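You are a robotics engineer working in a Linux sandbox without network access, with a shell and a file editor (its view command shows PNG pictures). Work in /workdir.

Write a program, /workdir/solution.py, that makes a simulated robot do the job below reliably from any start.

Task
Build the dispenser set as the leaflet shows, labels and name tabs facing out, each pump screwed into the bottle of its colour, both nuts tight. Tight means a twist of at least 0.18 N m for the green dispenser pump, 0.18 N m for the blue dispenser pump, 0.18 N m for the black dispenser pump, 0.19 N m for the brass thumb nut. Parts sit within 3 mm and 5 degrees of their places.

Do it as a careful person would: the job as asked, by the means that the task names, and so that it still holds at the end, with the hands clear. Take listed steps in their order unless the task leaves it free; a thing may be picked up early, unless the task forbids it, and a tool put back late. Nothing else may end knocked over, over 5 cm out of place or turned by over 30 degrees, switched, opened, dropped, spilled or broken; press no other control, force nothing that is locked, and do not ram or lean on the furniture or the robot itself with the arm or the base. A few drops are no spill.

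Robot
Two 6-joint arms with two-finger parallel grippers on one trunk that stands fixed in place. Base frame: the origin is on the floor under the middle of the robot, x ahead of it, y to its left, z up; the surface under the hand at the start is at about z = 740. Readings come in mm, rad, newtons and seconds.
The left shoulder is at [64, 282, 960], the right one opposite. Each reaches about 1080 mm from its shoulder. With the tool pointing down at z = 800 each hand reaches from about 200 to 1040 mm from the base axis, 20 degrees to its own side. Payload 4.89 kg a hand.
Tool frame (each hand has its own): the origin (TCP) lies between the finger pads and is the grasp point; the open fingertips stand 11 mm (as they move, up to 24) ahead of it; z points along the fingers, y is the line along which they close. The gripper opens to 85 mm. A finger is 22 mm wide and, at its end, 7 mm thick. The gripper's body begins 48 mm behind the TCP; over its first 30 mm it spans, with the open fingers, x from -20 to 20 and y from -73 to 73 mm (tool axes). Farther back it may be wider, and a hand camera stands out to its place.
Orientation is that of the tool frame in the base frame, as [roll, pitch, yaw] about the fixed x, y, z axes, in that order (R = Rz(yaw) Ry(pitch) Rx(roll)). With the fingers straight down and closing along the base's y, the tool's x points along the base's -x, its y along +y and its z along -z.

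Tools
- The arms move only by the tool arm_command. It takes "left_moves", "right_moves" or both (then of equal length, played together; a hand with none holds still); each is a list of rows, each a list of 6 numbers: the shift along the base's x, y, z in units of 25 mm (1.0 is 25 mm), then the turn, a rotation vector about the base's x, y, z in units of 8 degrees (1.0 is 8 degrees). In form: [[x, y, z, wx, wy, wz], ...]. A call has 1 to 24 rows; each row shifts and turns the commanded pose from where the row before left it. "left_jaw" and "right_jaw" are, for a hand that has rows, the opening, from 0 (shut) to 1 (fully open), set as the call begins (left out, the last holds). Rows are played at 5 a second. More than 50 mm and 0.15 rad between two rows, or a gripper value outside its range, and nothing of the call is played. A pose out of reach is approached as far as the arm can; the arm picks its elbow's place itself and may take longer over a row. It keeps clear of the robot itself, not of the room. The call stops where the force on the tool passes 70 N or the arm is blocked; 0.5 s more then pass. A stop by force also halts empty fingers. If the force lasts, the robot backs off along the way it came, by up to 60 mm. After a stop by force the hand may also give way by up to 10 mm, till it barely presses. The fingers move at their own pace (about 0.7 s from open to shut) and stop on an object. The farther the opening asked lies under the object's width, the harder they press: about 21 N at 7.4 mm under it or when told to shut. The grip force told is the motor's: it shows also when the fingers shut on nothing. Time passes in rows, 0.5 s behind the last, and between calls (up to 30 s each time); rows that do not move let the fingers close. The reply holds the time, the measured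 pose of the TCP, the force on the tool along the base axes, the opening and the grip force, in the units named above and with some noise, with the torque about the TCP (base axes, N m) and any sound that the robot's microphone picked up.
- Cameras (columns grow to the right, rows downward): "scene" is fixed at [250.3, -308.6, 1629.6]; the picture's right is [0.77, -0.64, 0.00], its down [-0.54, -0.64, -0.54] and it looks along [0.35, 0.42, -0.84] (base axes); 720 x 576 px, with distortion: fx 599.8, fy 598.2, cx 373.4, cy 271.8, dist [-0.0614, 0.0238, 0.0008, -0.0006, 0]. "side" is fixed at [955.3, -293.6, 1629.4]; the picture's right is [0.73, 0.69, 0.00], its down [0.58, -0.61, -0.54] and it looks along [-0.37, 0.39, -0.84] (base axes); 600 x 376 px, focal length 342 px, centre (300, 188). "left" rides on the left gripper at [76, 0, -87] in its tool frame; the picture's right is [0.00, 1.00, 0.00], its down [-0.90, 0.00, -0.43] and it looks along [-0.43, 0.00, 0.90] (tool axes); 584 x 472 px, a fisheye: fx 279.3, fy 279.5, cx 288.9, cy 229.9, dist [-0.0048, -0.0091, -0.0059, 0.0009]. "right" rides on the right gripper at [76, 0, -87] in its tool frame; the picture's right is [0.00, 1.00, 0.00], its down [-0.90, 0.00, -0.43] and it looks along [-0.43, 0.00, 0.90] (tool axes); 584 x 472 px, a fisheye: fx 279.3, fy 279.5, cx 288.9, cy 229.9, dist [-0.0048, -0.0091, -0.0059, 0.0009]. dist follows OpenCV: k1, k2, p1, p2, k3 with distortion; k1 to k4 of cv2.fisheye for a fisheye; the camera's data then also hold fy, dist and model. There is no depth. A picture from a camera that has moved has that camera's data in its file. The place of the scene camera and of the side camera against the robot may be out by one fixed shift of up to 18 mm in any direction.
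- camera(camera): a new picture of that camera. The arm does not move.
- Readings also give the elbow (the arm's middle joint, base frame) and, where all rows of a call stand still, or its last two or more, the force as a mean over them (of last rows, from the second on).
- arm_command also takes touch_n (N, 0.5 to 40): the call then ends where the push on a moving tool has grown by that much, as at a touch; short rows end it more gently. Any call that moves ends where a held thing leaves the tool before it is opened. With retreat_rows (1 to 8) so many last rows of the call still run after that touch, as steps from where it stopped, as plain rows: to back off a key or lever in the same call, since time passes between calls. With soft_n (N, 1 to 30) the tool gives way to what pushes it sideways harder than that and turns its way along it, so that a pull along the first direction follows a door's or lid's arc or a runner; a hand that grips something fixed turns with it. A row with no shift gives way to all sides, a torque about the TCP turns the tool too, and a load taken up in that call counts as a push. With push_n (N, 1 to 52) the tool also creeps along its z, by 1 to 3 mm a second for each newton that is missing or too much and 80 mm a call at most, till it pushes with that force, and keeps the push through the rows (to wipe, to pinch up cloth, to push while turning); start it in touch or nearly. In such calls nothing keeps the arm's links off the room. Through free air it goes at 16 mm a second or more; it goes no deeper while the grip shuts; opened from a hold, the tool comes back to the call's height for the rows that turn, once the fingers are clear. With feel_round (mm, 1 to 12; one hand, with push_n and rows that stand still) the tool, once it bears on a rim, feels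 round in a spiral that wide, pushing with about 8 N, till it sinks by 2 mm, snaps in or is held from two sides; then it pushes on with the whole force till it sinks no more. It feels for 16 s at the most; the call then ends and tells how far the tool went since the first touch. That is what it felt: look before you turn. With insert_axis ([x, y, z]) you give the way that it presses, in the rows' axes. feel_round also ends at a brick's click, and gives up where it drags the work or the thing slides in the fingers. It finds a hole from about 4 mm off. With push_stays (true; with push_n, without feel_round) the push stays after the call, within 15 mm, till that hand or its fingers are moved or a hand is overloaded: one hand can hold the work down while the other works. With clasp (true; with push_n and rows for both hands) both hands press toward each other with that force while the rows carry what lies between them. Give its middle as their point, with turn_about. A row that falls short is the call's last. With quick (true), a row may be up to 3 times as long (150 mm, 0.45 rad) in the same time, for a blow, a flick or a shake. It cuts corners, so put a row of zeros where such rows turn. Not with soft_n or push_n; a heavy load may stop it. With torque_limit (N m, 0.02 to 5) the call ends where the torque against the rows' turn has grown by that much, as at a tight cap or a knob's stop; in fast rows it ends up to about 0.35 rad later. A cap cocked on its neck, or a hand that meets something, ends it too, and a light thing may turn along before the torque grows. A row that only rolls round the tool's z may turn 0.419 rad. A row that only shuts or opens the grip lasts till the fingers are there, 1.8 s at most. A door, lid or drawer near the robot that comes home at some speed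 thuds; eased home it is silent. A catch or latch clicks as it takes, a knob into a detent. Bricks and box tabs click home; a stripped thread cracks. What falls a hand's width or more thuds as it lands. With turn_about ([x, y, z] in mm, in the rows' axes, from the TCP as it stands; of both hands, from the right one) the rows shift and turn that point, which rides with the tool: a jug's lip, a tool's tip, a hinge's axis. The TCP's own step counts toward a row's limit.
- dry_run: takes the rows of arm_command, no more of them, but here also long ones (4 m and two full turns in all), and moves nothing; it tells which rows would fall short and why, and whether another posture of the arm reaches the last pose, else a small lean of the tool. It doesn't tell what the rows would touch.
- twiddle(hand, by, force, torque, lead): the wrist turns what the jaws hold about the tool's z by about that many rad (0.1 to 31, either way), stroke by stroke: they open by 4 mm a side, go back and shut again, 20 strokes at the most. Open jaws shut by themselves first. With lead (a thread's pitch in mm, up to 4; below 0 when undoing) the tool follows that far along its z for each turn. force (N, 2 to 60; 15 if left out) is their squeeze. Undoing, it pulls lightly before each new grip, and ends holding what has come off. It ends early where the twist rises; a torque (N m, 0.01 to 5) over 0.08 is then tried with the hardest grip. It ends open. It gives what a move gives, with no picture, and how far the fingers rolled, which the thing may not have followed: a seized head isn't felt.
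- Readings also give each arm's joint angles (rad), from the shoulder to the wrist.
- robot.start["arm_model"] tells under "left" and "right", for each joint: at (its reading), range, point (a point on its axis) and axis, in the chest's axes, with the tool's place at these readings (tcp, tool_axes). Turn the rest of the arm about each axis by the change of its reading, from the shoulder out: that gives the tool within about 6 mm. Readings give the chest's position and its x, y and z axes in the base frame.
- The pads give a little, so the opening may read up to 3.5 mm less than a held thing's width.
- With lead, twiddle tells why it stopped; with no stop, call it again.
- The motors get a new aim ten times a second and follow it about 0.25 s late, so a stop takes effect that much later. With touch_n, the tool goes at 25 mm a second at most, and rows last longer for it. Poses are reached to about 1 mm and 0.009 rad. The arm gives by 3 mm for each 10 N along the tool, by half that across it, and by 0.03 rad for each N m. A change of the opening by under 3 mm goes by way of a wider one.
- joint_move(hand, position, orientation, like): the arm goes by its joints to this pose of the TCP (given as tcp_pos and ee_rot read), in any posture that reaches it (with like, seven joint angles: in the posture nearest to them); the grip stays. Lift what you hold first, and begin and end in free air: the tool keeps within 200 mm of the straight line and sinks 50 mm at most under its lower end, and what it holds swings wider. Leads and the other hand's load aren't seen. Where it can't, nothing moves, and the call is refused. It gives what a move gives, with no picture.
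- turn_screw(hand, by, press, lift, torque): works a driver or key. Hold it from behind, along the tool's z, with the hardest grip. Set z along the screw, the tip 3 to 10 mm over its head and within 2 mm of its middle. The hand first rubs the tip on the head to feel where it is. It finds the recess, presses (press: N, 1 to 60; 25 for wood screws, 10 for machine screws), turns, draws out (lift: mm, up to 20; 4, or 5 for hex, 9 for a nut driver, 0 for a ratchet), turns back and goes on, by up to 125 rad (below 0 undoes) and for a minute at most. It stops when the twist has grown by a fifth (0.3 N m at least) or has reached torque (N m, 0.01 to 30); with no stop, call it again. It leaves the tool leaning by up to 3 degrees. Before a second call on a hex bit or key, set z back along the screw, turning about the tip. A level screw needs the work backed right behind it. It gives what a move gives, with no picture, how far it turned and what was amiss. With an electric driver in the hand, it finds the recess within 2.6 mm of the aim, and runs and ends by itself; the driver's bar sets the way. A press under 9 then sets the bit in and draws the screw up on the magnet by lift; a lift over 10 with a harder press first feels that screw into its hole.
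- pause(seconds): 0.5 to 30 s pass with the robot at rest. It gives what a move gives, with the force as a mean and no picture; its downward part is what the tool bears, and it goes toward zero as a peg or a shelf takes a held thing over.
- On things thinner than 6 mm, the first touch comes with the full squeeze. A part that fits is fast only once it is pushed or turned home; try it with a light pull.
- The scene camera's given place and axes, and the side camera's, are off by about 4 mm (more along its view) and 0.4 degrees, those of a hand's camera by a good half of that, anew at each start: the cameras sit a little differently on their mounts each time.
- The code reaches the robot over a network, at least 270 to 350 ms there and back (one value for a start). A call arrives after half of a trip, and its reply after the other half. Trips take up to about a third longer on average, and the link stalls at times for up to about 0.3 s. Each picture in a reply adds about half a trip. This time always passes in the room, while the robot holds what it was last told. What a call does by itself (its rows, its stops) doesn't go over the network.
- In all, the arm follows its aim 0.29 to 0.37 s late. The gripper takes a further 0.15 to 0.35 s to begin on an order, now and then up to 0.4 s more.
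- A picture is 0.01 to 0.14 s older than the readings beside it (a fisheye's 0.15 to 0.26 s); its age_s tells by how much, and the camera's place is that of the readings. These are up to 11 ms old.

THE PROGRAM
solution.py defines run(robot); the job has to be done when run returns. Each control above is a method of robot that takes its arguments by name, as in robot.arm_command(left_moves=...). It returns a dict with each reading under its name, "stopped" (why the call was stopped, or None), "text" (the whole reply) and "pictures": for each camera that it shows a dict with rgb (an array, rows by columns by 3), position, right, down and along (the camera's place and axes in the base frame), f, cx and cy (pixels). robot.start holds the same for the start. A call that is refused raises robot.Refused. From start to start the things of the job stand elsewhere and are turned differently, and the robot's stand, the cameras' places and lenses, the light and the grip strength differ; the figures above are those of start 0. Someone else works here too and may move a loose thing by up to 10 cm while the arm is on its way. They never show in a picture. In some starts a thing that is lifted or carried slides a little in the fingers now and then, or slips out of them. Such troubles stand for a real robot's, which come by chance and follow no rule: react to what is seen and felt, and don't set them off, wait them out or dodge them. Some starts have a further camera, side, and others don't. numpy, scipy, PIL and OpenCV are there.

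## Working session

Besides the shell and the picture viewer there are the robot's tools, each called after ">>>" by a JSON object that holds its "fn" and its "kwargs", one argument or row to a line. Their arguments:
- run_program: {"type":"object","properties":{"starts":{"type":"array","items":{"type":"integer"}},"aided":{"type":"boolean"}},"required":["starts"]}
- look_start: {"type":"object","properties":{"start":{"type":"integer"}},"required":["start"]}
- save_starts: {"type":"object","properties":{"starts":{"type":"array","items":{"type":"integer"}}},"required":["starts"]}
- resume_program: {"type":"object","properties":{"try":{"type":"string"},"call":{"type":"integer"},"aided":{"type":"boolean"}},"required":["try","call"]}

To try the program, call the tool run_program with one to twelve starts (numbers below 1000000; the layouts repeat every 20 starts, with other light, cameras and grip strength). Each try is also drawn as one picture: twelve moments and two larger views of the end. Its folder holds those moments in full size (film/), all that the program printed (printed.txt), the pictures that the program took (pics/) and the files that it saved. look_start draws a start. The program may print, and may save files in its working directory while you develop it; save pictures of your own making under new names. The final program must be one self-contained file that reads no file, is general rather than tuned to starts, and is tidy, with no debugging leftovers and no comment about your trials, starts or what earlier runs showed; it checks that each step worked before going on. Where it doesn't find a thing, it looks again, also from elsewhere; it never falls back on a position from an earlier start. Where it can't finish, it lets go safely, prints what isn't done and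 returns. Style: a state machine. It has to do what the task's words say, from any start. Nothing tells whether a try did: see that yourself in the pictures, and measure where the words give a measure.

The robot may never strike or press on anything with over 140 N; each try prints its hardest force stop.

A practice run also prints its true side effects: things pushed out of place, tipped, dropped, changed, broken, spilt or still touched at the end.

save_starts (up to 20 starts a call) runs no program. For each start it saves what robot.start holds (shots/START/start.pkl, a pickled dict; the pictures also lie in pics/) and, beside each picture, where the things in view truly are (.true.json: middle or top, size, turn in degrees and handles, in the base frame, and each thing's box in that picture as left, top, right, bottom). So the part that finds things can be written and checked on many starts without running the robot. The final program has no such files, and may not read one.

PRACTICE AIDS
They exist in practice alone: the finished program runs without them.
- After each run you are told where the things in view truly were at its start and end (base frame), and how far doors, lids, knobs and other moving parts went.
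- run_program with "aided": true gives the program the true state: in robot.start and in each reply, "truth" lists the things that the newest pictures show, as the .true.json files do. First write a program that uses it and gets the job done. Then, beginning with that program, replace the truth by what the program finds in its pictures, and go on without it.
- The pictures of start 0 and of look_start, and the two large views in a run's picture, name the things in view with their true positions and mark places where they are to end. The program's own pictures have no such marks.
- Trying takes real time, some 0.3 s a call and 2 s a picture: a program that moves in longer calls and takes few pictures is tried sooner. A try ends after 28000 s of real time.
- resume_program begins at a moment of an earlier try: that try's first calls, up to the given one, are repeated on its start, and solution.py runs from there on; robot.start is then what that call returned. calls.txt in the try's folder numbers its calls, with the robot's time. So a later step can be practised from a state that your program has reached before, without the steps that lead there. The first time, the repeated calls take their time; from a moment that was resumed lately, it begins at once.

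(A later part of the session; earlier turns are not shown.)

```bash
cat /tmp/bash_jobs.1000/c674c0f1c1a7/stdout; cd /workdir; dev/build; cp solution.py sol_025.py
```

```text
0 bot:L2 bot:L2 nut:R7* bot:L2 bar:R0 nut:L0 nut:R0 pum:R0 pum:R0 pum:R12 tro:R0 tab:L15 tab:L15 tab:L15 419 3493 117 86s
2 bot:L2 bot:L2 bot:L2 bar:L0 nut:L0 nut:R0 pum:R0 pum:R0 pum:R12 tro:R0 tab:L15 tab:L15 tab:L15 402 3243 112 55s
4 bot:L2 bot:L2 bot:L2 bar:R0 nut:L0 nut:R0 pum:L0 pum:L0 pum:L0 tro:L0 tab:L15 tab:L15 tab:L15 405 3214 112 53s
6 bot:L2 bot:L2 bot:L2 bar:L0 nut:L0 nut:R0 pum:R0 pum:R0 pum:R12 tro:L0 tab:L15 tab:L7 tab:L15 402 3150 112 76s
8 bot:R2 bot:L10 bot:L2 bar:R0 nut:L0 nut:R0 pum:R0 pum:R0 pum:R0 tro:R0 tab:R15 tab:L15 tab:L15 405 3255 112 89s
10 bot:L2 bot:L2 bot:L2 bar:L0 nut:L0 nut:L0 pum:R0 pum:R0 pum:R12 tro:L0 tab:L15 tab:L15 tab:L15 401 3168 112 71s
12 bot:R10 bot:L14 bot:L2 bar:R0 nut:R14 nut:R0 pum:R0 pum:R12 pum:R22 tro:R0 tab:R15 tab:L15 tab:L15 410 3387 112 80s
14 bot:L2 bot:L2 bot:L2 bar:L0 nut:R7 nut:R0 pum:R0 pum:R0 pum:R0 tro:L0 tab:R15 tab:L15 tab:L15 403 3226 112 57s
16 bot:L2 bot:L2 bot:L2 bar:L0 nut:L0 nut:R0 pum:R0 pum:R0 pum:R0 tro:L0 tab:L15 tab:L15 tab:L15 400 3163 112 55s
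18 bot:L2 bot:L2 bot:L2 bar:R0 nut:L0 nut:R0 pum:L0 pum:L0 pum:R12 tro:R0 tab:L15 tab:L15 tab:L15 406 3285 112 56s
1 bot:L2 bot:L2 bot:R2 bar:L0 nut:L0 nut:L0 pum:R0 pum:R0 pum:R0 tro:L0 tab:L15 tab:L15 tab:L15 403 3199 112 74s
3 bot:L2 bot:L2 bot:L2 bar:L0 nut:L0 nut:R0 pum:R12 pum:L0 pum:R32 tro:L0 tab:L15 tab:L15 tab:L15 402 3195 112 52s
5 bot:L2 bot:L2 bot:L2 bar:R0 nut:L0 nut:R0 pum:R0 pum:L0 pum:R0 tro:R0 tab:L15 tab:L15 tab:L15 403 3272 112 51s
7 bot:L2* bot:R2 bot:R2 bot:L2 bar:R0 nut:R0 nut:R0 pum:R0 pum:R0 pum:R0 tro:R0 tab:R15 tab:L15 tab:L15 420 3453 117 73s
9 bot:L2 bot:L2 bot:L2 bar:R0 nut:L0 nut:L0 pum:R0 pum:L0 pum:R0 tro:L0 tab:L15 tab:L15 tab:L15 403 3261 112 87s
11 bot:R2 bot:L2 bot:R2 bar:L0 nut:R0 nut:L0 pum:R0 pum:R0 pum:R0 tro:L0 tab:L15 tab:L15 tab:L15 410 3327 112 76s
13 bot:L2 bot:L2 bot:L2 bar:R0 nut:L0 nut:L0 pum:R0 pum:L0 pum:R0 tro:L0 tab:L15 tab:L15 tab:L15 405 3261 112 72s
15 bot:L2 bot:L2 bot:L2 bar:R0 nut:L0 nut:R0 pum:R0 pum:R0 pum:R12 tro:R0 tab:R15 tab:R15 tab:R15 406 3272 112 54s
17 bot:L2 bot:L2 bot:L2 bar:L0 nut:L0 nut:R0 pum:R0 pum:L12 pum:R22 tro:R0 tab:L15 tab:L15 tab:L15 407 3323 112 59s
19 bot:L12 bot:L2 bot:L2 bar:R0 nut:R0 nut:R0 pum:R0 pum:R0 pum:R0 tro:R0 tab:R15 tab:L15 tab:L15 400 3184 112 57s
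/tmp/m1:10
/tmp/m2:10
```

>>> {"fn": "run_program", "kwargs": {
  "starts": [800,801,802,803,804,805,806,807,808,809]
}}

```text
start 800: the program ran to its end; ended at 1701 s after 760 calls; force stops 0; side effects: none; picture: runs/025_start800/film.png
truly, at the start (base frame, mm): body wash bottle middle [555.0, 344.0, 804.0], turned 147.0 degrees; green name tab middle [676.0, 257.0, 759.0], turned -114.0 degrees; conditioner bottle middle [835.0, 181.0, 804.0], turned 178.0 degrees; blue name tab middle [713.0, 241.0, 759.0], turned -114.0 degrees; lotion bottle middle [662.0, 379.0, 804.0], turned 29.0 degrees; black name tab middle [639.0, 273.0, 759.0], turned -114.0 degrees; locking bar middle [615.0, -60.0, 756.0], turned -95.0 degrees; drip trough middle [527.0, 10.0, 748.0], turned -88.0 degrees; green dispenser pump middle [794.0, -272.0, 811.0], turned -91.0 degrees; blue dispenser pump middle [654.0, -270.0, 811.0], turned -91.0 degrees; black dispenser pump middle [724.0, -271.0, 811.0], turned -91.0 degrees; brass thumb nut middle [759.0, -187.0, 747.0], turned 107.0 degrees; brass thumb nut middle [522.0, -139.0, 747.0], turned 124.0 degrees; blue dispenser pump head middle [654.0, -275.0, 896.0], slid to -0.0 (shut 0.0, open 11.0); black dispenser pump head middle [724.0, -276.0, 896.0], slid to -0.0 (shut 0.0, open 11.0); green dispenser pump head middle [794.0, -277.0, 896.0], slid to -0.0 (shut 0.0, open 11.0)
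truly, at the end (base frame, mm): body wash bottle middle [785.0, 72.0, 810.0], turned -91.0 degrees; green name tab middle [707.0, 71.0, 776.0], turned -90.0 degrees; conditioner bottle middle [785.0, 0.0, 810.0], turned -91.0 degrees; blue name tab middle [707.0, -1.0, 776.0], turned -90.0 degrees; lotion bottle middle [785.0, -72.0, 810.0], turned -91.0 degrees; black name tab middle [706.0, -72.0, 776.0], turned -90.0 degrees; locking bar middle [786.0, 0.0, 856.0], turned -90.0 degrees; drip trough middle [738.0, 0.0, 774.0], turned -90.0 degrees; green dispenser pump middle [785.0, 72.0, 817.0], turned -93.0 degrees; blue dispenser pump middle [785.0, 0.0, 817.0], turned -90.0 degrees; black dispenser pump middle [785.0, -72.0, 817.0], turned -87.0 degrees; brass thumb nut middle [785.0, 128.0, 865.0], turned -167.0 degrees; brass thumb nut middle [785.0, -128.0, 865.0], turned 97.0 degrees; grid frame middle [565.0, -655.0, 754.0], turned -90.0 degrees; card reader middle [545.0, 510.0, 747.0], turned -94.0 degrees; frame rest middle [565.0, -655.0, 746.0], turned -90.0 degrees
truly, parts that move: blue dispenser pump head slides from 0 (shut) to 11 (open) mm: -0 at the start, -0 to -0 on the way, -0 at the end; black dispenser pump head slides from 0 (shut) to 11 (open) mm: -0 at the start, -0 to -0 on the way, -0 at the end; green dispenser pump head slides from 0 (shut) to 11 (open) mm: -0 at the start, -0 to -0 on the way, -0 at the end
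The dispenser set is built.

start 801: the program ran to its end; ended at 1589 s after 738 calls; force stops 0; side effects: none; picture: runs/025_start801/film.png
truly, at the start (base frame, mm): body wash bottle middle [362.0, 115.0, 804.0], turned -117.0 degrees; green name tab middle [501.0, 218.0, 759.0], turned -104.0 degrees; conditioner bottle middle [691.0, 213.0, 804.0], turned -123.0 degrees; blue name tab middle [539.0, 208.0, 759.0], turned -104.0 degrees; lotion bottle middle [514.0, 315.0, 804.0], turned -3.0 degrees; black name tab middle [462.0, 227.0, 759.0], turned -104.0 degrees; locking bar middle [520.0, -1.0, 756.0], turned -82.0 degrees; drip trough middle [433.0, -3.0, 748.0], turned -91.0 degrees; green dispenser pump middle [680.0, -326.0, 811.0], turned -89.0 degrees; blue dispenser pump middle [540.0, -328.0, 811.0], turned -89.0 degrees; black dispenser pump middle [610.0, -327.0, 811.0], turned -89.0 degrees; brass thumb nut middle [431.0, -328.0, 747.0], turned -21.0 degrees; brass thumb nut middle [512.0, -229.0, 747.0], turned -96.0 degrees; black dispenser pump head middle [611.0, -332.0, 896.0], slid to -0.0 (shut 0.0, open 11.0); blue dispenser pump head middle [541.0, -333.0, 896.0], slid to -0.0 (shut 0.0, open 11.0); green dispenser pump head middle [680.0, -331.0, 896.0], slid to -0.0 (shut 0.0, open 11.0)
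truly, at the end (base frame, mm): body wash bottle middle [685.0, 73.0, 810.0], turned -91.0 degrees; green name tab middle [607.0, 73.0, 776.0], turned -90.0 degrees; conditioner bottle middle [685.0, 1.0, 810.0], turned -91.0 degrees; blue name tab middle [607.0, 1.0, 776.0], turned -90.0 degrees; lotion bottle middle [685.0, -71.0, 810.0], turned -91.0 degrees; black name tab middle [607.0, -71.0, 776.0], turned -90.0 degrees; locking bar middle [685.0, -1.0, 856.0], turned -90.0 degrees; drip trough middle [637.0, 1.0, 774.0], turned -90.0 degrees; green dispenser pump middle [685.0, 73.0, 817.0], turned -96.0 degrees; blue dispenser pump middle [685.0, 1.0, 817.0], turned -91.0 degrees; black dispenser pump middle [685.0, -71.0, 817.0], turned -91.0 degrees; brass thumb nut middle [685.0, -128.0, 865.0], turned -33.0 degrees; brass thumb nut middle [685.0, 128.0, 865.0], turned -90.0 degrees; grid frame middle [465.0, -655.0, 754.0], turned -90.0 degrees; frame rest middle [465.0, -655.0, 746.0], turned -90.0 degrees; card reader middle [445.0, 510.0, 747.0], turned -94.0 degrees
truly, parts that move: black dispenser pump head slides from 0 (shut) to 11 (open) mm: -0 at the start, -0 to -0 on the way, -0 at the end; blue dispenser pump head slides from 0 (shut) to 11 (open) mm: -0 at the start, -0 to -0 on the way, -0 at the end; green dispenser pump head slides from 0 (shut) to 11 (open) mm: -0 at the start, -0 to -0 on the way, -0 at the end
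The dispenser set is built.

start 802: the program ran to its end; ended at 1726 s after 809 calls; force stops 0; side effects: none; picture: runs/025_start802/film.png
truly, at the start (base frame, mm): body wash bottle middle [618.0, 308.0, 804.0], turned 120.0 degrees; green name tab middle [543.0, 217.0, 759.0], turned -90.0 degrees; conditioner bottle middle [744.0, 342.0, 804.0], turned -115.0 degrees; blue name tab middle [583.0, 217.0, 759.0], turned -90.0 degrees; lotion bottle middle [736.0, 217.0, 804.0], turned -38.0 degrees; black name tab middle [503.0, 217.0, 759.0], turned -90.0 degrees; locking bar middle [627.0, 0.0, 756.0], turned -88.0 degrees; drip trough middle [534.0, -31.0, 748.0], turned -89.0 degrees; green dispenser pump middle [862.0, -287.0, 811.0], turned -88.0 degrees; blue dispenser pump middle [722.0, -293.0, 811.0], turned -88.0 degrees; black dispenser pump middle [792.0, -290.0, 811.0], turned -88.0 degrees; brass thumb nut middle [616.0, -234.0, 747.0], turned 153.0 degrees; brass thumb nut middle [614.0, -407.0, 747.0], turned 84.0 degrees; blue dispenser pump head middle [722.0, -298.0, 896.0], slid to -0.0 (shut 0.0, open 11.0); tab block middle [543.0, 217.0, 747.0], turned -90.0 degrees; black dispenser pump head middle [792.0, -295.0, 896.0], slid to -0.0 (shut 0.0, open 11.0)
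truly, at the end (base frame, mm): body wash bottle middle [785.0, 73.0, 810.0], turned -91.0 degrees; green name tab middle [707.0, 72.0, 776.0], turned -90.0 degrees; conditioner bottle middle [785.0, 0.0, 810.0], turned -91.0 degrees; blue name tab middle [707.0, 0.0, 776.0], turned -90.0 degrees; lotion bottle middle [785.0, -71.0, 810.0], turned -91.0 degrees; black name tab middle [707.0, -71.0, 776.0], turned -90.0 degrees; locking bar middle [785.0, 0.0, 856.0], turned -90.0 degrees; drip trough middle [738.0, 0.0, 774.0], turned -90.0 degrees; green dispenser pump middle [785.0, 73.0, 817.0], turned -90.0 degrees; blue dispenser pump middle [785.0, 0.0, 817.0], turned -91.0 degrees; black dispenser pump middle [785.0, -71.0, 817.0], turned -89.0 degrees; brass thumb nut middle [785.0, 128.0, 865.0], turned 161.0 degrees; brass thumb nut middle [785.0, -128.0, 865.0], turned 81.0 degrees; grid frame middle [565.0, -655.0, 754.0], turned -90.0 degrees; card reader middle [545.0, 510.0, 747.0], turned -94.0 degrees; frame rest middle [565.0, -655.0, 746.0], turned -90.0 degrees
truly, parts that move: blue dispenser pump head slides from 0 (shut) to 11 (open) mm: -0 at the start, -0 to -0 on the way, -0 at the end; black dispenser pump head slides from 0 (shut) to 11 (open) mm: -0 at the start, -0 to -0 on the way, -0 at the end; green dispenser pump head slides from 0 (shut) to 11 (open) mm: -0 at the start, -0 to -0 on the way, -0 at the end
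PLACE: the right arm was stopped in row 1 (right hand): the held thing left the tool
The dispenser set is built.

start 803: the program ran to its end; ended at 1587 s after 741 calls; force stops 0; side effects: none; picture: runs/025_start803/film.png
truly, at the start (base frame, mm): body wash bottle middle [613.0, 441.0, 804.0], turned -28.0 degrees; green name tab middle [575.0, 301.0, 759.0], turned -86.0 degrees; conditioner bottle middle [832.0, 434.0, 804.0], turned -37.0 degrees; blue name tab middle [614.0, 304.0, 759.0], turned -86.0 degrees; lotion bottle middle [737.0, 445.0, 804.0], turned 17.0 degrees; black name tab middle [535.0, 299.0, 759.0], turned -86.0 degrees; locking bar middle [644.0, 87.0, 756.0], turned -90.0 degrees; drip trough middle [563.0, 78.0, 748.0], turned -90.0 degrees; green dispenser pump middle [793.0, -164.0, 811.0], turned -90.0 degrees; blue dispenser pump middle [653.0, -165.0, 811.0], turned -90.0 degrees; black dispenser pump middle [723.0, -165.0, 811.0], turned -90.0 degrees; brass thumb nut middle [525.0, -171.0, 747.0], turned -2.0 degrees; brass thumb nut middle [544.0, -72.0, 747.0], turned 74.0 degrees; blue dispenser pump head middle [653.0, -171.0, 896.0], slid to -0.0 (shut 0.0, open 11.0); tab block middle [575.0, 301.0, 747.0], turned -86.0 degrees; black dispenser pump head middle [723.0, -170.0, 896.0], slid to -0.0 (shut 0.0, open 11.0)
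truly, at the end (base frame, mm): body wash bottle middle [784.0, 172.0, 810.0], turned -91.0 degrees; green name tab middle [708.0, 172.0, 776.0], turned -90.0 degrees; conditioner bottle middle [785.0, 100.0, 810.0], turned -91.0 degrees; blue name tab middle [707.0, 100.0, 776.0], turned -90.0 degrees; lotion bottle middle [784.0, 27.0, 810.0], turned -90.0 degrees; black name tab middle [707.0, 27.0, 776.0], turned -90.0 degrees; locking bar middle [784.0, 100.0, 856.0], turned -90.0 degrees; drip trough middle [737.0, 100.0, 774.0], turned -90.0 degrees; green dispenser pump middle [784.0, 172.0, 817.0], turned -89.0 degrees; blue dispenser pump middle [785.0, 100.0, 817.0], turned -87.0 degrees; black dispenser pump middle [784.0, 27.0, 817.0], turned -88.0 degrees; brass thumb nut middle [785.0, -28.0, 865.0], turned -18.0 degrees; brass thumb nut middle [785.0, 228.0, 865.0], turned 87.0 degrees; card reader middle [545.0, 610.0, 747.0], turned -94.0 degrees; grid frame middle [565.0, -555.0, 754.0], turned -90.0 degrees; frame rest middle [565.0, -555.0, 746.0], turned -90.0 degrees
truly, parts that move: blue dispenser pump head slides from 0 (shut) to 11 (open) mm: -0 at the start, -0 to -0 on the way, -0 at the end; black dispenser pump head slides from 0 (shut) to 11 (open) mm: -0 at the start, -0 to -0 on the way, -0 at the end; green dispenser pump head slides from 0 (shut) to 11 (open) mm: -0 at the start, -0 to -0 on the way, -0 at the end
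The dispenser set is built.

start 804: the program ran to its end; ended at 2134 s after 933 calls; force stops 0; side effects: none; picture: runs/025_start804/film.png
truly, at the start (base frame, mm): body wash bottle middle [666.0, 340.0, 804.0], turned 13.0 degrees; green name tab middle [547.0, 351.0, 759.0], turned -76.0 degrees; conditioner bottle middle [753.0, 424.0, 804.0], turned -57.0 degrees; blue name tab middle [585.0, 361.0, 759.0], turned -76.0 degrees; lotion bottle middle [420.0, 447.0, 804.0], turned -22.0 degrees; black name tab middle [508.0, 341.0, 759.0], turned -76.0 degrees; locking bar middle [515.0, 91.0, 756.0], turned -82.0 degrees; drip trough middle [413.0, 132.0, 748.0], turned -95.0 degrees; green dispenser pump middle [652.0, -158.0, 811.0], turned -92.0 degrees; blue dispenser pump middle [512.0, -152.0, 811.0], turned -92.0 degrees; black dispenser pump middle [582.0, -155.0, 811.0], turned -92.0 degrees; brass thumb nut middle [424.0, -52.0, 747.0], turned 116.0 degrees; brass thumb nut middle [395.0, -112.0, 747.0], turned 2.0 degrees; black dispenser pump head middle [582.0, -160.0, 896.0], slid to -0.0 (shut 0.0, open 11.0); blue dispenser pump head middle [512.0, -157.0, 896.0], slid to -0.0 (shut 0.0, open 11.0); green dispenser pump head middle [652.0, -163.0, 896.0], slid to -0.0 (shut 0.0, open 11.0)
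truly, at the end (base frame, mm): body wash bottle middle [685.0, 173.0, 810.0], turned -91.0 degrees; green name tab middle [547.0, 351.0, 759.0], turned -76.0 degrees; conditioner bottle middle [684.0, 99.0, 810.0], turned -91.0 degrees; blue name tab middle [585.0, 361.0, 759.0], turned -76.0 degrees; lotion bottle middle [685.0, 27.0, 810.0], turned -91.0 degrees; black name tab middle [508.0, 341.0, 759.0], turned -76.0 degrees; locking bar middle [684.0, 99.0, 856.0], turned -90.0 degrees; drip trough middle [638.0, 99.0, 774.0], turned -90.0 degrees; green dispenser pump middle [685.0, 173.0, 817.0], turned -91.0 degrees; blue dispenser pump middle [684.0, 99.0, 817.0], turned -90.0 degrees; black dispenser pump middle [685.0, 27.0, 817.0], turned -93.0 degrees; brass thumb nut middle [685.0, 228.0, 865.0], turned 118.0 degrees; brass thumb nut middle [685.0, -28.0, 865.0], turned -29.0 degrees; grid frame middle [465.0, -555.0, 754.0], turned -90.0 degrees; card reader middle [445.0, 610.0, 747.0], turned -94.0 degrees; frame rest middle [465.0, -555.0, 746.0], turned -90.0 degrees
truly, parts that move: black dispenser pump head slides from 0 (shut) to 11 (open) mm: -0 at the start, -0 to -0 on the way, -0 at the end; blue dispenser pump head slides from 0 (shut) to 11 (open) mm: -0 at the start, -0 to -0 on the way, -0 at the end; green dispenser pump head slides from 0 (shut) to 11 (open) mm: -0 at the start, -0 to -0 on the way, -0 at the end
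PLACE: the left arm was stopped in row 10 (left hand): the held thing left the tool
DRAG: no hand can take the black name tab
PICK: the fingers did not close on the black name tab
PICK: the fingers did not close on the black name tab
DRAG: no hand can take the black name tab
DRAG: no hand can take the black name tab
PICK: the fingers did not close on the black name tab
DRAG: no hand can take the black name tab
PICK: the fingers did not close on the black name tab
DRAG: no hand can take the black name tab
DRAG: no hand can take the black name tab
DRAG: no hand can take the black name tab
DRAG: no hand can take the black name tab
DRAG: no hand can take the black name tab
Not done: black name tab, blue name tab, green name tab.

start 805: the program ran to its end; ended at 1675 s after 777 calls; force stops 0; side effects: none; picture: runs/025_start805/film.png
truly, at the start (base frame, mm): body wash bottle middle [708.0, 249.0, 804.0], turned 3.0 degrees; green name tab middle [485.0, 265.0, 759.0], turned -90.0 degrees; conditioner bottle middle [744.0, 339.0, 804.0], turned -155.0 degrees; blue name tab middle [525.0, 265.0, 759.0], turned -90.0 degrees; lotion bottle middle [593.0, 291.0, 804.0], turned -109.0 degrees; black name tab middle [445.0, 265.0, 759.0], turned -90.0 degrees; locking bar middle [535.0, 43.0, 756.0], turned -92.0 degrees; drip trough middle [399.0, 103.0, 748.0], turned 87.0 degrees; green dispenser pump middle [604.0, -305.0, 811.0], turned -97.0 degrees; blue dispenser pump middle [466.0, -287.0, 811.0], turned -97.0 degrees; black dispenser pump middle [535.0, -296.0, 811.0], turned -97.0 degrees; brass thumb nut middle [440.0, -115.0, 747.0], turned 53.0 degrees; brass thumb nut middle [529.0, -136.0, 747.0], turned 116.0 degrees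; blue dispenser pump head middle [465.0, -292.0, 896.0], slid to -0.0 (shut 0.0, open 11.0); black dispenser pump head middle [534.0, -301.0, 896.0], slid to -0.0 (shut 0.0, open 11.0); green dispenser pump head middle [604.0, -310.0, 896.0], slid to -0.0 (shut 0.0, open 11.0)
truly, at the end (base frame, mm): body wash bottle middle [685.0, 123.0, 810.0], turned -91.0 degrees; green name tab middle [606.0, 122.0, 776.0], turned -90.0 degrees; conditioner bottle middle [685.0, 50.0, 810.0], turned -90.0 degrees; blue name tab middle [607.0, 50.0, 776.0], turned -90.0 degrees; lotion bottle middle [685.0, -21.0, 810.0], turned -91.0 degrees; black name tab middle [607.0, -22.0, 776.0], turned -90.0 degrees; locking bar middle [685.0, 51.0, 856.0], turned -90.0 degrees; drip trough middle [637.0, 50.0, 774.0], turned 90.0 degrees; green dispenser pump middle [685.0, 123.0, 817.0], turned -87.0 degrees; blue dispenser pump middle [685.0, 50.0, 817.0], turned -86.0 degrees; black dispenser pump middle [685.0, -21.0, 817.0], turned -92.0 degrees; brass thumb nut middle [685.0, -78.0, 865.0], turned 18.0 degrees; brass thumb nut middle [685.0, 178.0, 865.0], turned 121.0 degrees; grid frame middle [465.0, -605.0, 754.0], turned -90.0 degrees; card reader middle [445.0, 560.0, 747.0], turned -94.0 degrees; frame rest middle [465.0, -605.0, 746.0], turned -90.0 degrees
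truly, parts that move: blue dispenser pump head slides from 0 (shut) to 11 (open) mm: -0 at the start, -0 to -0 on the way, -0 at the end; black dispenser pump head slides from 0 (shut) to 11 (open) mm: -0 at the start, -0 to -0 on the way, -0 at the end; green dispenser pump head slides from 0 (shut) to 11 (open) mm: -0 at the start, -0 to -0 on the way, -0 at the end
The dispenser set is built.

start 806: the program ran to its end; ended at 1984 s after 872 calls; force stops 0; side effects: none; picture: runs/025_start806/film.png
truly, at the start (base frame, mm): body wash bottle middle [485.0, 267.0, 804.0], turned -1.0 degrees; green name tab middle [707.0, 212.0, 759.0], turned -92.0 degrees; conditioner bottle middle [818.0, 329.0, 804.0], turned 86.0 degrees; blue name tab middle [747.0, 210.0, 759.0], turned -92.0 degrees; lotion bottle middle [712.0, 301.0, 804.0], turned -90.0 degrees; black name tab middle [667.0, 213.0, 759.0], turned -92.0 degrees; locking bar middle [641.0, -31.0, 756.0], turned -87.0 degrees; drip trough middle [568.0, 1.0, 748.0], turned -91.0 degrees; green dispenser pump middle [795.0, -275.0, 811.0], turned -90.0 degrees; blue dispenser pump middle [655.0, -275.0, 811.0], turned -90.0 degrees; black dispenser pump middle [725.0, -275.0, 811.0], turned -90.0 degrees; brass thumb nut middle [527.0, -278.0, 747.0], turned 128.0 degrees; brass thumb nut middle [508.0, -219.0, 747.0], turned 134.0 degrees; blue dispenser pump head middle [655.0, -280.0, 896.0], slid to -0.0 (shut 0.0, open 11.0); black dispenser pump head middle [725.0, -280.0, 896.0], slid to -0.0 (shut 0.0, open 11.0); tab block middle [707.0, 212.0, 747.0], turned -92.0 degrees
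truly, at the end (base frame, mm): body wash bottle middle [785.0, 73.0, 810.0], turned -91.0 degrees; green name tab middle [707.0, 212.0, 759.0], turned -92.0 degrees; conditioner bottle middle [785.0, 0.0, 810.0], turned -91.0 degrees; blue name tab middle [747.0, 210.0, 759.0], turned -92.0 degrees; lotion bottle middle [785.0, -71.0, 810.0], turned -91.0 degrees; black name tab middle [667.0, 213.0, 759.0], turned -92.0 degrees; locking bar middle [785.0, 1.0, 856.0], turned -90.0 degrees; drip trough middle [738.0, 1.0, 774.0], turned -90.0 degrees; green dispenser pump middle [785.0, 73.0, 817.0], turned -89.0 degrees; blue dispenser pump middle [785.0, 0.0, 817.0], turned -90.0 degrees; black dispenser pump middle [785.0, -71.0, 817.0], turned -88.0 degrees; brass thumb nut middle [785.0, -128.0, 865.0], turned 125.0 degrees; brass thumb nut middle [785.0, 128.0, 865.0], turned 144.0 degrees; grid frame middle [565.0, -655.0, 754.0], turned -90.0 degrees; card reader middle [545.0, 510.0, 747.0], turned -94.0 degrees; frame rest middle [565.0, -655.0, 746.0], turned -90.0 degrees
truly, parts that move: blue dispenser pump head slides from 0 (shut) to 11 (open) mm: -0 at the start, -0 to -0 on the way, -0 at the end; black dispenser pump head slides from 0 (shut) to 11 (open) mm: -0 at the start, -0 to -0 on the way, -0 at the end; green dispenser pump head slides from 0 (shut) to 11 (open) mm: -0 at the start, -0 to -0 on the way, -0 at the end
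PICK: the green bottle is not where it was
PICK: the right nut is not where it was
PICK: the fingers met something over the black name tab
PICK: the fingers did not close on the black name tab
PICK: the fingers did not close on the black name tab
DRAG: no hand can take the black name tab
PICK: the fingers did not close on the black name tab
DRAG: no hand can take the black name tab
DRAG: no hand can take the black name tab
DRAG: no hand can take the black name tab
DRAG: no hand can take the black name tab
DRAG: no hand can take the black name tab
DRAG: no hand can take the black name tab
DRAG: no hand can take the black name tab
DRAG: no hand can take the black name tab
Not done: black name tab, blue name tab, green name tab.

start 807: the program ran to its end; ended at 1891 s after 889 calls; force stops 0; side effects: none; picture: runs/025_start807/film.png
truly, at the start (base frame, mm): body wash bottle middle [740.0, 246.0, 804.0], turned -8.0 degrees; green name tab middle [557.0, 123.0, 759.0], turned -95.0 degrees; conditioner bottle middle [648.0, 218.0, 804.0], turned 74.0 degrees; blue name tab middle [597.0, 120.0, 759.0], turned -95.0 degrees; lotion bottle middle [899.0, 260.0, 804.0], turned -154.0 degrees; black name tab middle [517.0, 126.0, 759.0], turned -95.0 degrees; locking bar middle [642.0, -90.0, 756.0], turned -92.0 degrees; drip trough middle [532.0, -99.0, 748.0], turned 98.0 degrees; green dispenser pump middle [838.0, -374.0, 811.0], turned -90.0 degrees; blue dispenser pump middle [698.0, -375.0, 811.0], turned -90.0 degrees; black dispenser pump middle [768.0, -374.0, 811.0], turned -90.0 degrees; brass thumb nut middle [649.0, -490.0, 747.0], turned 63.0 degrees; brass thumb nut middle [751.0, -480.0, 747.0], turned -154.0 degrees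; blue dispenser pump head middle [698.0, -380.0, 896.0], slid to -0.0 (shut 0.0, open 11.0); black dispenser pump head middle [768.0, -380.0, 896.0], slid to -0.0 (shut 0.0, open 11.0); green dispenser pump head middle [838.0, -379.0, 896.0], slid to -0.0 (shut 0.0, open 11.0)
truly, at the end (base frame, mm): body wash bottle middle [785.0, -27.0, 810.0], turned -91.0 degrees; green name tab middle [707.0, -29.0, 776.0], turned -90.0 degrees; conditioner bottle middle [785.0, -100.0, 810.0], turned -91.0 degrees; blue name tab middle [707.0, -101.0, 776.0], turned -91.0 degrees; lotion bottle middle [784.0, -172.0, 810.0], turned -91.0 degrees; black name tab middle [707.0, -172.0, 776.0], turned -90.0 degrees; locking bar middle [785.0, -101.0, 856.0], turned -90.0 degrees; drip trough middle [737.0, -100.0, 774.0], turned 90.0 degrees; green dispenser pump middle [785.0, -27.0, 817.0], turned -89.0 degrees; blue dispenser pump middle [785.0, -100.0, 817.0], turned -88.0 degrees; black dispenser pump middle [784.0, -172.0, 817.0], turned -90.0 degrees; brass thumb nut middle [784.0, -228.0, 865.0], turned 58.0 degrees; brass thumb nut middle [785.0, 28.0, 865.0], turned -136.0 degrees; lock cover middle [560.0, 710.0, 754.0], turned -89.0 degrees; switch module middle [590.0, -580.0, 757.0], turned -87.0 degrees; grid frame middle [565.0, -755.0, 754.0], turned -90.0 degrees
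truly, parts that move: blue dispenser pump head slides from 0 (shut) to 11 (open) mm: -0 at the start, -0 to -0 on the way, -0 at the end; black dispenser pump head slides from 0 (shut) to 11 (open) mm: -0 at the start, -0 to -0 on the way, -0 at the end; green dispenser pump head slides from 0 (shut) to 11 (open) mm: -0 at the start, -0 to -0 on the way, -0 at the end
PICK: the left nut is not where it was
PLACE: the left arm was stopped in row 11 (left hand): the held thing left the tool
The dispenser set is built.

start 808: the program ran to its end; ended at 1637 s after 744 calls; force stops 0; side effects: none; picture: runs/025_start808/film.png
truly, at the start (base frame, mm): body wash bottle middle [810.0, 113.0, 804.0], turned -93.0 degrees; green name tab middle [698.0, 193.0, 759.0], turned -96.0 degrees; conditioner bottle middle [791.0, 285.0, 804.0], turned -71.0 degrees; blue name tab middle [738.0, 189.0, 759.0], turned -96.0 degrees; lotion bottle middle [697.0, 99.0, 804.0], turned -11.0 degrees; black name tab middle [658.0, 197.0, 759.0], turned -96.0 degrees; locking bar middle [636.0, -87.0, 756.0], turned -86.0 degrees; drip trough middle [550.0, -31.0, 748.0], turned -94.0 degrees; green dispenser pump middle [782.0, -360.0, 811.0], turned -91.0 degrees; blue dispenser pump middle [643.0, -358.0, 811.0], turned -91.0 degrees; black dispenser pump middle [712.0, -359.0, 811.0], turned -91.0 degrees; brass thumb nut middle [482.0, -86.0, 747.0], turned 55.0 degrees; brass thumb nut middle [686.0, -470.0, 747.0], turned -159.0 degrees; blue dispenser pump head middle [643.0, -363.0, 896.0], slid to -0.0 (shut 0.0, open 11.0); black dispenser pump head middle [713.0, -364.0, 896.0], slid to -0.0 (shut 0.0, open 11.0); green dispenser pump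 head middle [783.0, -365.0, 896.0], slid to -0.0 (shut 0.0, open 11.0)
truly, at the end (base frame, mm): body wash bottle middle [785.0, -28.0, 810.0], turned -91.0 degrees; green name tab middle [707.0, -28.0, 776.0], turned -90.0 degrees; conditioner bottle middle [784.0, -100.0, 810.0], turned -91.0 degrees; blue name tab middle [706.0, -100.0, 776.0], turned -90.0 degrees; lotion bottle middle [785.0, -172.0, 810.0], turned -91.0 degrees; black name tab middle [706.0, -171.0, 776.0], turned -90.0 degrees; locking bar middle [784.0, -99.0, 856.0], turned -90.0 degrees; drip trough middle [737.0, -100.0, 774.0], turned -90.0 degrees; green dispenser pump middle [785.0, -28.0, 817.0], turned -93.0 degrees; blue dispenser pump middle [784.0, -100.0, 817.0], turned -90.0 degrees; black dispenser pump middle [785.0, -172.0, 817.0], turned -90.0 degrees; brass thumb nut middle [785.0, 28.0, 865.0], turned 51.0 degrees; brass thumb nut middle [784.0, -228.0, 865.0], turned 134.0 degrees; lock cover middle [560.0, 710.0, 754.0], turned -89.0 degrees; switch module middle [590.0, -580.0, 757.0], turned -87.0 degrees; grid frame middle [565.0, -755.0, 754.0], turned -90.0 degrees
truly, parts that move: blue dispenser pump head slides from 0 (shut) to 11 (open) mm: -0 at the start, -0 to -0 on the way, -0 at the end; black dispenser pump head slides from 0 (shut) to 11 (open) mm: -0 at the start, -0 to -0 on the way, -0 at the end; green dispenser pump head slides from 0 (shut) to 11 (open) mm: -0 at the start, -0 to -0 on the way, -0 at the end
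PICK: the right nut is not where it was
The dispenser set is built.

start 809: the program ran to its end; ended at 1714 s after 806 calls; force stops 0; side effects: none; picture: runs/025_start809/film.png
truly, at the start (base frame, mm): body wash bottle middle [661.0, 370.0, 804.0], turned -1.0 degrees; green name tab middle [395.0, 252.0, 759.0], turned -95.0 degrees; conditioner bottle middle [534.0, 359.0, 804.0], turned -172.0 degrees; blue name tab middle [435.0, 248.0, 759.0], turned -95.0 degrees; lotion bottle middle [622.0, 275.0, 804.0], turned 107.0 degrees; black name tab middle [355.0, 256.0, 759.0], turned -95.0 degrees; locking bar middle [465.0, 44.0, 756.0], turned -88.0 degrees; drip trough middle [360.0, 40.0, 748.0], turned -88.0 degrees; green dispenser pump middle [619.0, -228.0, 811.0], turned -87.0 degrees; blue dispenser pump middle [479.0, -236.0, 811.0], turned -87.0 degrees; black dispenser pump middle [549.0, -232.0, 811.0], turned -87.0 degrees; brass thumb nut middle [566.0, -132.0, 747.0], turned 177.0 degrees; brass thumb nut middle [463.0, -147.0, 747.0], turned 78.0 degrees; black dispenser pump head middle [549.0, -237.0, 896.0], slid to -0.0 (shut 0.0, open 11.0); green dispenser pump head middle [619.0, -234.0, 896.0], slid to -0.0 (shut 0.0, open 11.0); blue dispenser pump head middle [480.0, -241.0, 896.0], slid to -0.0 (shut 0.0, open 11.0)
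truly, at the end (base frame, mm): body wash bottle middle [635.0, 122.0, 810.0], turned -92.0 degrees; green name tab middle [557.0, 122.0, 776.0], turned -89.0 degrees; conditioner bottle middle [635.0, 49.0, 810.0], turned -92.0 degrees; blue name tab middle [557.0, 50.0, 776.0], turned -90.0 degrees; lotion bottle middle [634.0, -22.0, 810.0], turned -91.0 degrees; black name tab middle [555.0, -21.0, 776.0], turned -90.0 degrees; locking bar middle [635.0, 49.0, 856.0], turned -90.0 degrees; drip trough middle [587.0, 51.0, 774.0], turned -90.0 degrees; green dispenser pump middle [635.0, 122.0, 817.0], turned -95.0 degrees; blue dispenser pump middle [635.0, 49.0, 817.0], turned -93.0 degrees; black dispenser pump middle [634.0, -22.0, 817.0], turned -90.0 degrees; brass thumb nut middle [635.0, 178.0, 865.0], turned -150.0 degrees; brass thumb nut middle [634.0, -78.0, 865.0], turned 53.0 degrees; grid frame middle [415.0, -605.0, 754.0], turned -90.0 degrees; card reader middle [395.0, 560.0, 747.0], turned -94.0 degrees; frame rest middle [415.0, -605.0, 746.0], turned -90.0 degrees
truly, parts that move: black dispenser pump head slides from 0 (shut) to 11 (open) mm: -0 at the start, -0 to -0 on the way, -0 at the end; green dispenser pump head slides from 0 (shut) to 11 (open) mm: -0 at the start, -0 to -0 on the way, -0 at the end; blue dispenser pump head slides from 0 (shut) to 11 (open) mm: -0 at the start, -0 to -0 on the way, -0 at the end
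The dispenser set is built.
```

```bash
cd /workdir; cat src/70_finding*.py; cat runs/025_start804/printed.txt; cat runs/025_start806/printed.txt
```

```text
# --------------------------------------------------------------------------
# Finding the parts in pictures
# --------------------------------------------------------------------------

def sight_base(views, near, radius, askew):
    """The best fit of the base within a radius of a point. Its row of pockets also fits one pocket off."""
    guesses = search(base_edges(16), disc(near, radius, 6), range(-askew, askew + 1, 4), views, 3.6)
    fits = [Fit(base_edges(8), guess @ Pose(pockets * POCKET_PITCH * Y), views, [10, 10, 0, 0, 0, 5])
            for guess in guesses for pockets in range(-2, 3)]
    return max(fits, key=lambda fit: fit.quality * fit.expected, default=None)


def fit_level(part, guess, views, reaches=(6, 4, 2.5, 2), rise=0):
    """A part fitted without tilting it: it may have slid and turned, and be off in height by about the rise."""
    return Fit(part.edges_at(guess), guess, views, [4, 4, rise, 0, 0, 10], reaches)


def fit_free(part, guess, views, play=1.0):
    """A part fitted in all directions; play scales how far it may be from the guess."""
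    spread = play * np.array([3, 3, 3, 3, 3, 0 if isinstance(part, Nut) else 8])
    return Fit(part.edges_at(guess), guess, views, spread, (8, 5, 3, 2, 2), frame=guess)


def unclaimed(bench, part, cores):
    """Those of the places for a part's core where no other part is."""
    for other in bench.parts:
        for solid in other.solids if other.pose and other is not part else ():
            cores = cores[solid.moved(other.pose).distance(cores) > (11 if other.colour == part.colour else 0)]
    return cores


def standing(bench, part, views, ground):
    """Fits of a part that stands upright, as it does where it is stored, over any of these points of the table."""
    fits = []
    for height in part.heights:
        cores = unclaimed(bench, part, part.likely(ground + height * Z + part.core, views))
        edges = part.edges_at(level(0, 0, bench.table + height))[::int(part.grain) // 2 + 1]
        for guess in search(edges, cores - part.core, part.yaws, views, 0.6 * part.grain, 4):
            near = [view for view in views if view.shows(guess.at(part.core), 0.7 * part.grain)]
            turns = np.array([0, -0.5, 0.5]) * (part.yaws[1] - part.yaws[0]) if len(part.yaws) > 1 else [0]
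            if len(near) > 1:
                tries = [fit_level(part, guess.turned(angle * Z), near) for angle in turns]
                fits.append(max(tries, key=lambda fit: fit.quality))
    return fits


def tumbled(bench, part, views, ground):
    """Fits of a part that lies any way up and on anything, over any of these points of the table."""
    random, origin = np.random.default_rng(0), Pose(-part.core)
    cores = (ground[:, None] + np.outer(np.arange(3, 180, part.grain), Z)).reshape(-1, 3)
    cores = unclaimed(bench, part, part.likely(cores, views))
    for solid in bench.fixtures:
        cores = cores[solid.distance(cores) > 0]
    for solid in bench.leaflets():
        cores = cores[(solid.distance(cores) > 0) | (cores[:, 2] < bench.table + 28)]
    if not len(cores):
        return []
    resting = np.c_[np.tile([0, 90], 2500), random.uniform(0, 360, 5000)]
    axes = np.vstack([Rotation.from_euler("xz", resting, degrees=True).as_matrix(),
                      Rotation.from_quat(random.normal(size=(7000, 4))).as_matrix()])
    edges = part.edges[::int(part.grain) // 2 + 1].moved(origin)
    poses = [fit_free(part, guess @ origin, views, 2).pose
             for guess in climb(edges, random.choice(cores, len(axes)), axes, views, 0.7 * part.grain, 6)]
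    borne = [pose for pose in poses if clearance(balls(pose.at(part.skin), 10), bench.solids(part), 0) < 0]
    return [squared(bench, part, pose, views) for pose in borne if len(unclaimed(bench, part, pose.at([part.core])))]


def squared(bench, part, pose, views):
    """A fit with the part standing straight or lying flat, on the table if that is near; unless it clearly leans."""
    free = fit_free(part, part.right_way_round(pose, views, part.pose or Pose()), views)
    pose = free.pose.turned(wrap(free.pose.tilt, 90) * unit(np.cross(free.pose.R[:, 2], Z)), free.pose.at(part.core))
    pose = fit_level(part, pose, views, rise=3).pose
    gap = part.bottom(pose) - bench.table
    fit = fit_level(part, pose.shifted(-gap * Z) if abs(gap) < 2.5 else pose, views)
    return fit if fit.quality > free.quality - 0.1 else free


def convincing(fits):
    """Those of the fits that are worth a closer look, the best first."""
    return sorted((fit for fit in fits if fit.best_quality > 0.45), key=lambda fit: -fit.best_quality)


def sightings(bench, part, views, ground):
    """A few poses, all different, in which the views seem to show a part over these points of the table."""
    poses = []
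    for fit in convincing(standing(bench, part, views, ground) + tumbled(bench, part, views, ground)):
        if all(length(fit.pose.at(part.core) - pose.at(part.core)) > 30 for pose in poses):
            poses.append(fit.pose)
    return poses[:3]


def measure(bench, part, views):
    """The pose of a part from close views of where it is thought to be, or None if they don't show it."""
    ground = disc(np.r_[part.pose.at(part.core)[:2], bench.table], 50, part.grain)
    odd = tumbled(bench, part, views, ground) + [squared(bench, part, part.pose, views)]
    usual = standing(bench, part, views, ground)
    fit = max(usual + odd, key=lambda fit: (fit.quality + fit.best_quality) / 2 + 0.1 * (fit in usual))
    if fit.best_quality < 0.6 or fit.doubt[:2].max() > 1.5:
        return None
    return part.right_way_round(fit.pose, views, part.pose)


def hold_in(view, part, hold):
    """How a part sits in the fingers: as it was taken, unless the view shows that it slid."""
    pose = view.tool @ hold
    pads = view.tool @ Pose(15 * Z)
    fits = [Fit(part.edges, pose.turned(swing * pads.R[:, 1], pads.p), [view], [3, 1, 3, 1, 4, 1], (12, 8, 5, 3, 2, 2),
                frame=pads) for swing in (0, -12, 12, -24, 24, -36, 36)]
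    fit = max(fits, key=lambda fit: fit.quality + 0.3 * (fit is fits[0]))
    if fit.quality < 0.5:
        return hold
    before, now = (way.at(fit.matches[0].point) for way in (pose, fit.pose))
    slides = length(view.project(now) - view.project(before)) * length(before - view.pose.p) / view.focal[0]
    return view.tool.inv() @ fit.pose if np.percentile(slides, 35) > 2.2 else hold


PLACE: the left arm was stopped in row 10 (left hand): the held thing left the tool
DRAG: no hand can take the black name tab
PICK: the fingers did not close on the black name tab
PICK: the fingers did not close on the black name tab
DRAG: no hand can take the black name tab
DRAG: no hand can take the black name tab
PICK: the fingers did not close on the black name tab
DRAG: no hand can take the black name tab
PICK: the fingers did not close on the black name tab
DRAG: no hand can take the black name tab
DRAG: no hand can take the black name tab
DRAG: no hand can take the black name tab
DRAG: no hand can take the black name tab
DRAG: no hand can take the black name tab
Not done: black name tab, blue name tab, green name tab.
PICK: the green bottle is not where it was
PICK: the right nut is not where it was
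PICK: the fingers met something over the black name tab
PICK: the fingers did not close on the black name tab
PICK: the fingers did not close on the black name tab
DRAG: no hand can take the black name tab
PICK: the fingers did not close on the black name tab
DRAG: no hand can take the black name tab
DRAG: no hand can take the black name tab
DRAG: no hand can take the black name tab
DRAG: no hand can take the black name tab
DRAG: no hand can take the black name tab
DRAG: no hand can take the black name tab
DRAG: no hand can take the black name tab
DRAG: no hand can take the black name tab
Not done: black name tab, blue name tab, green name tab.
```

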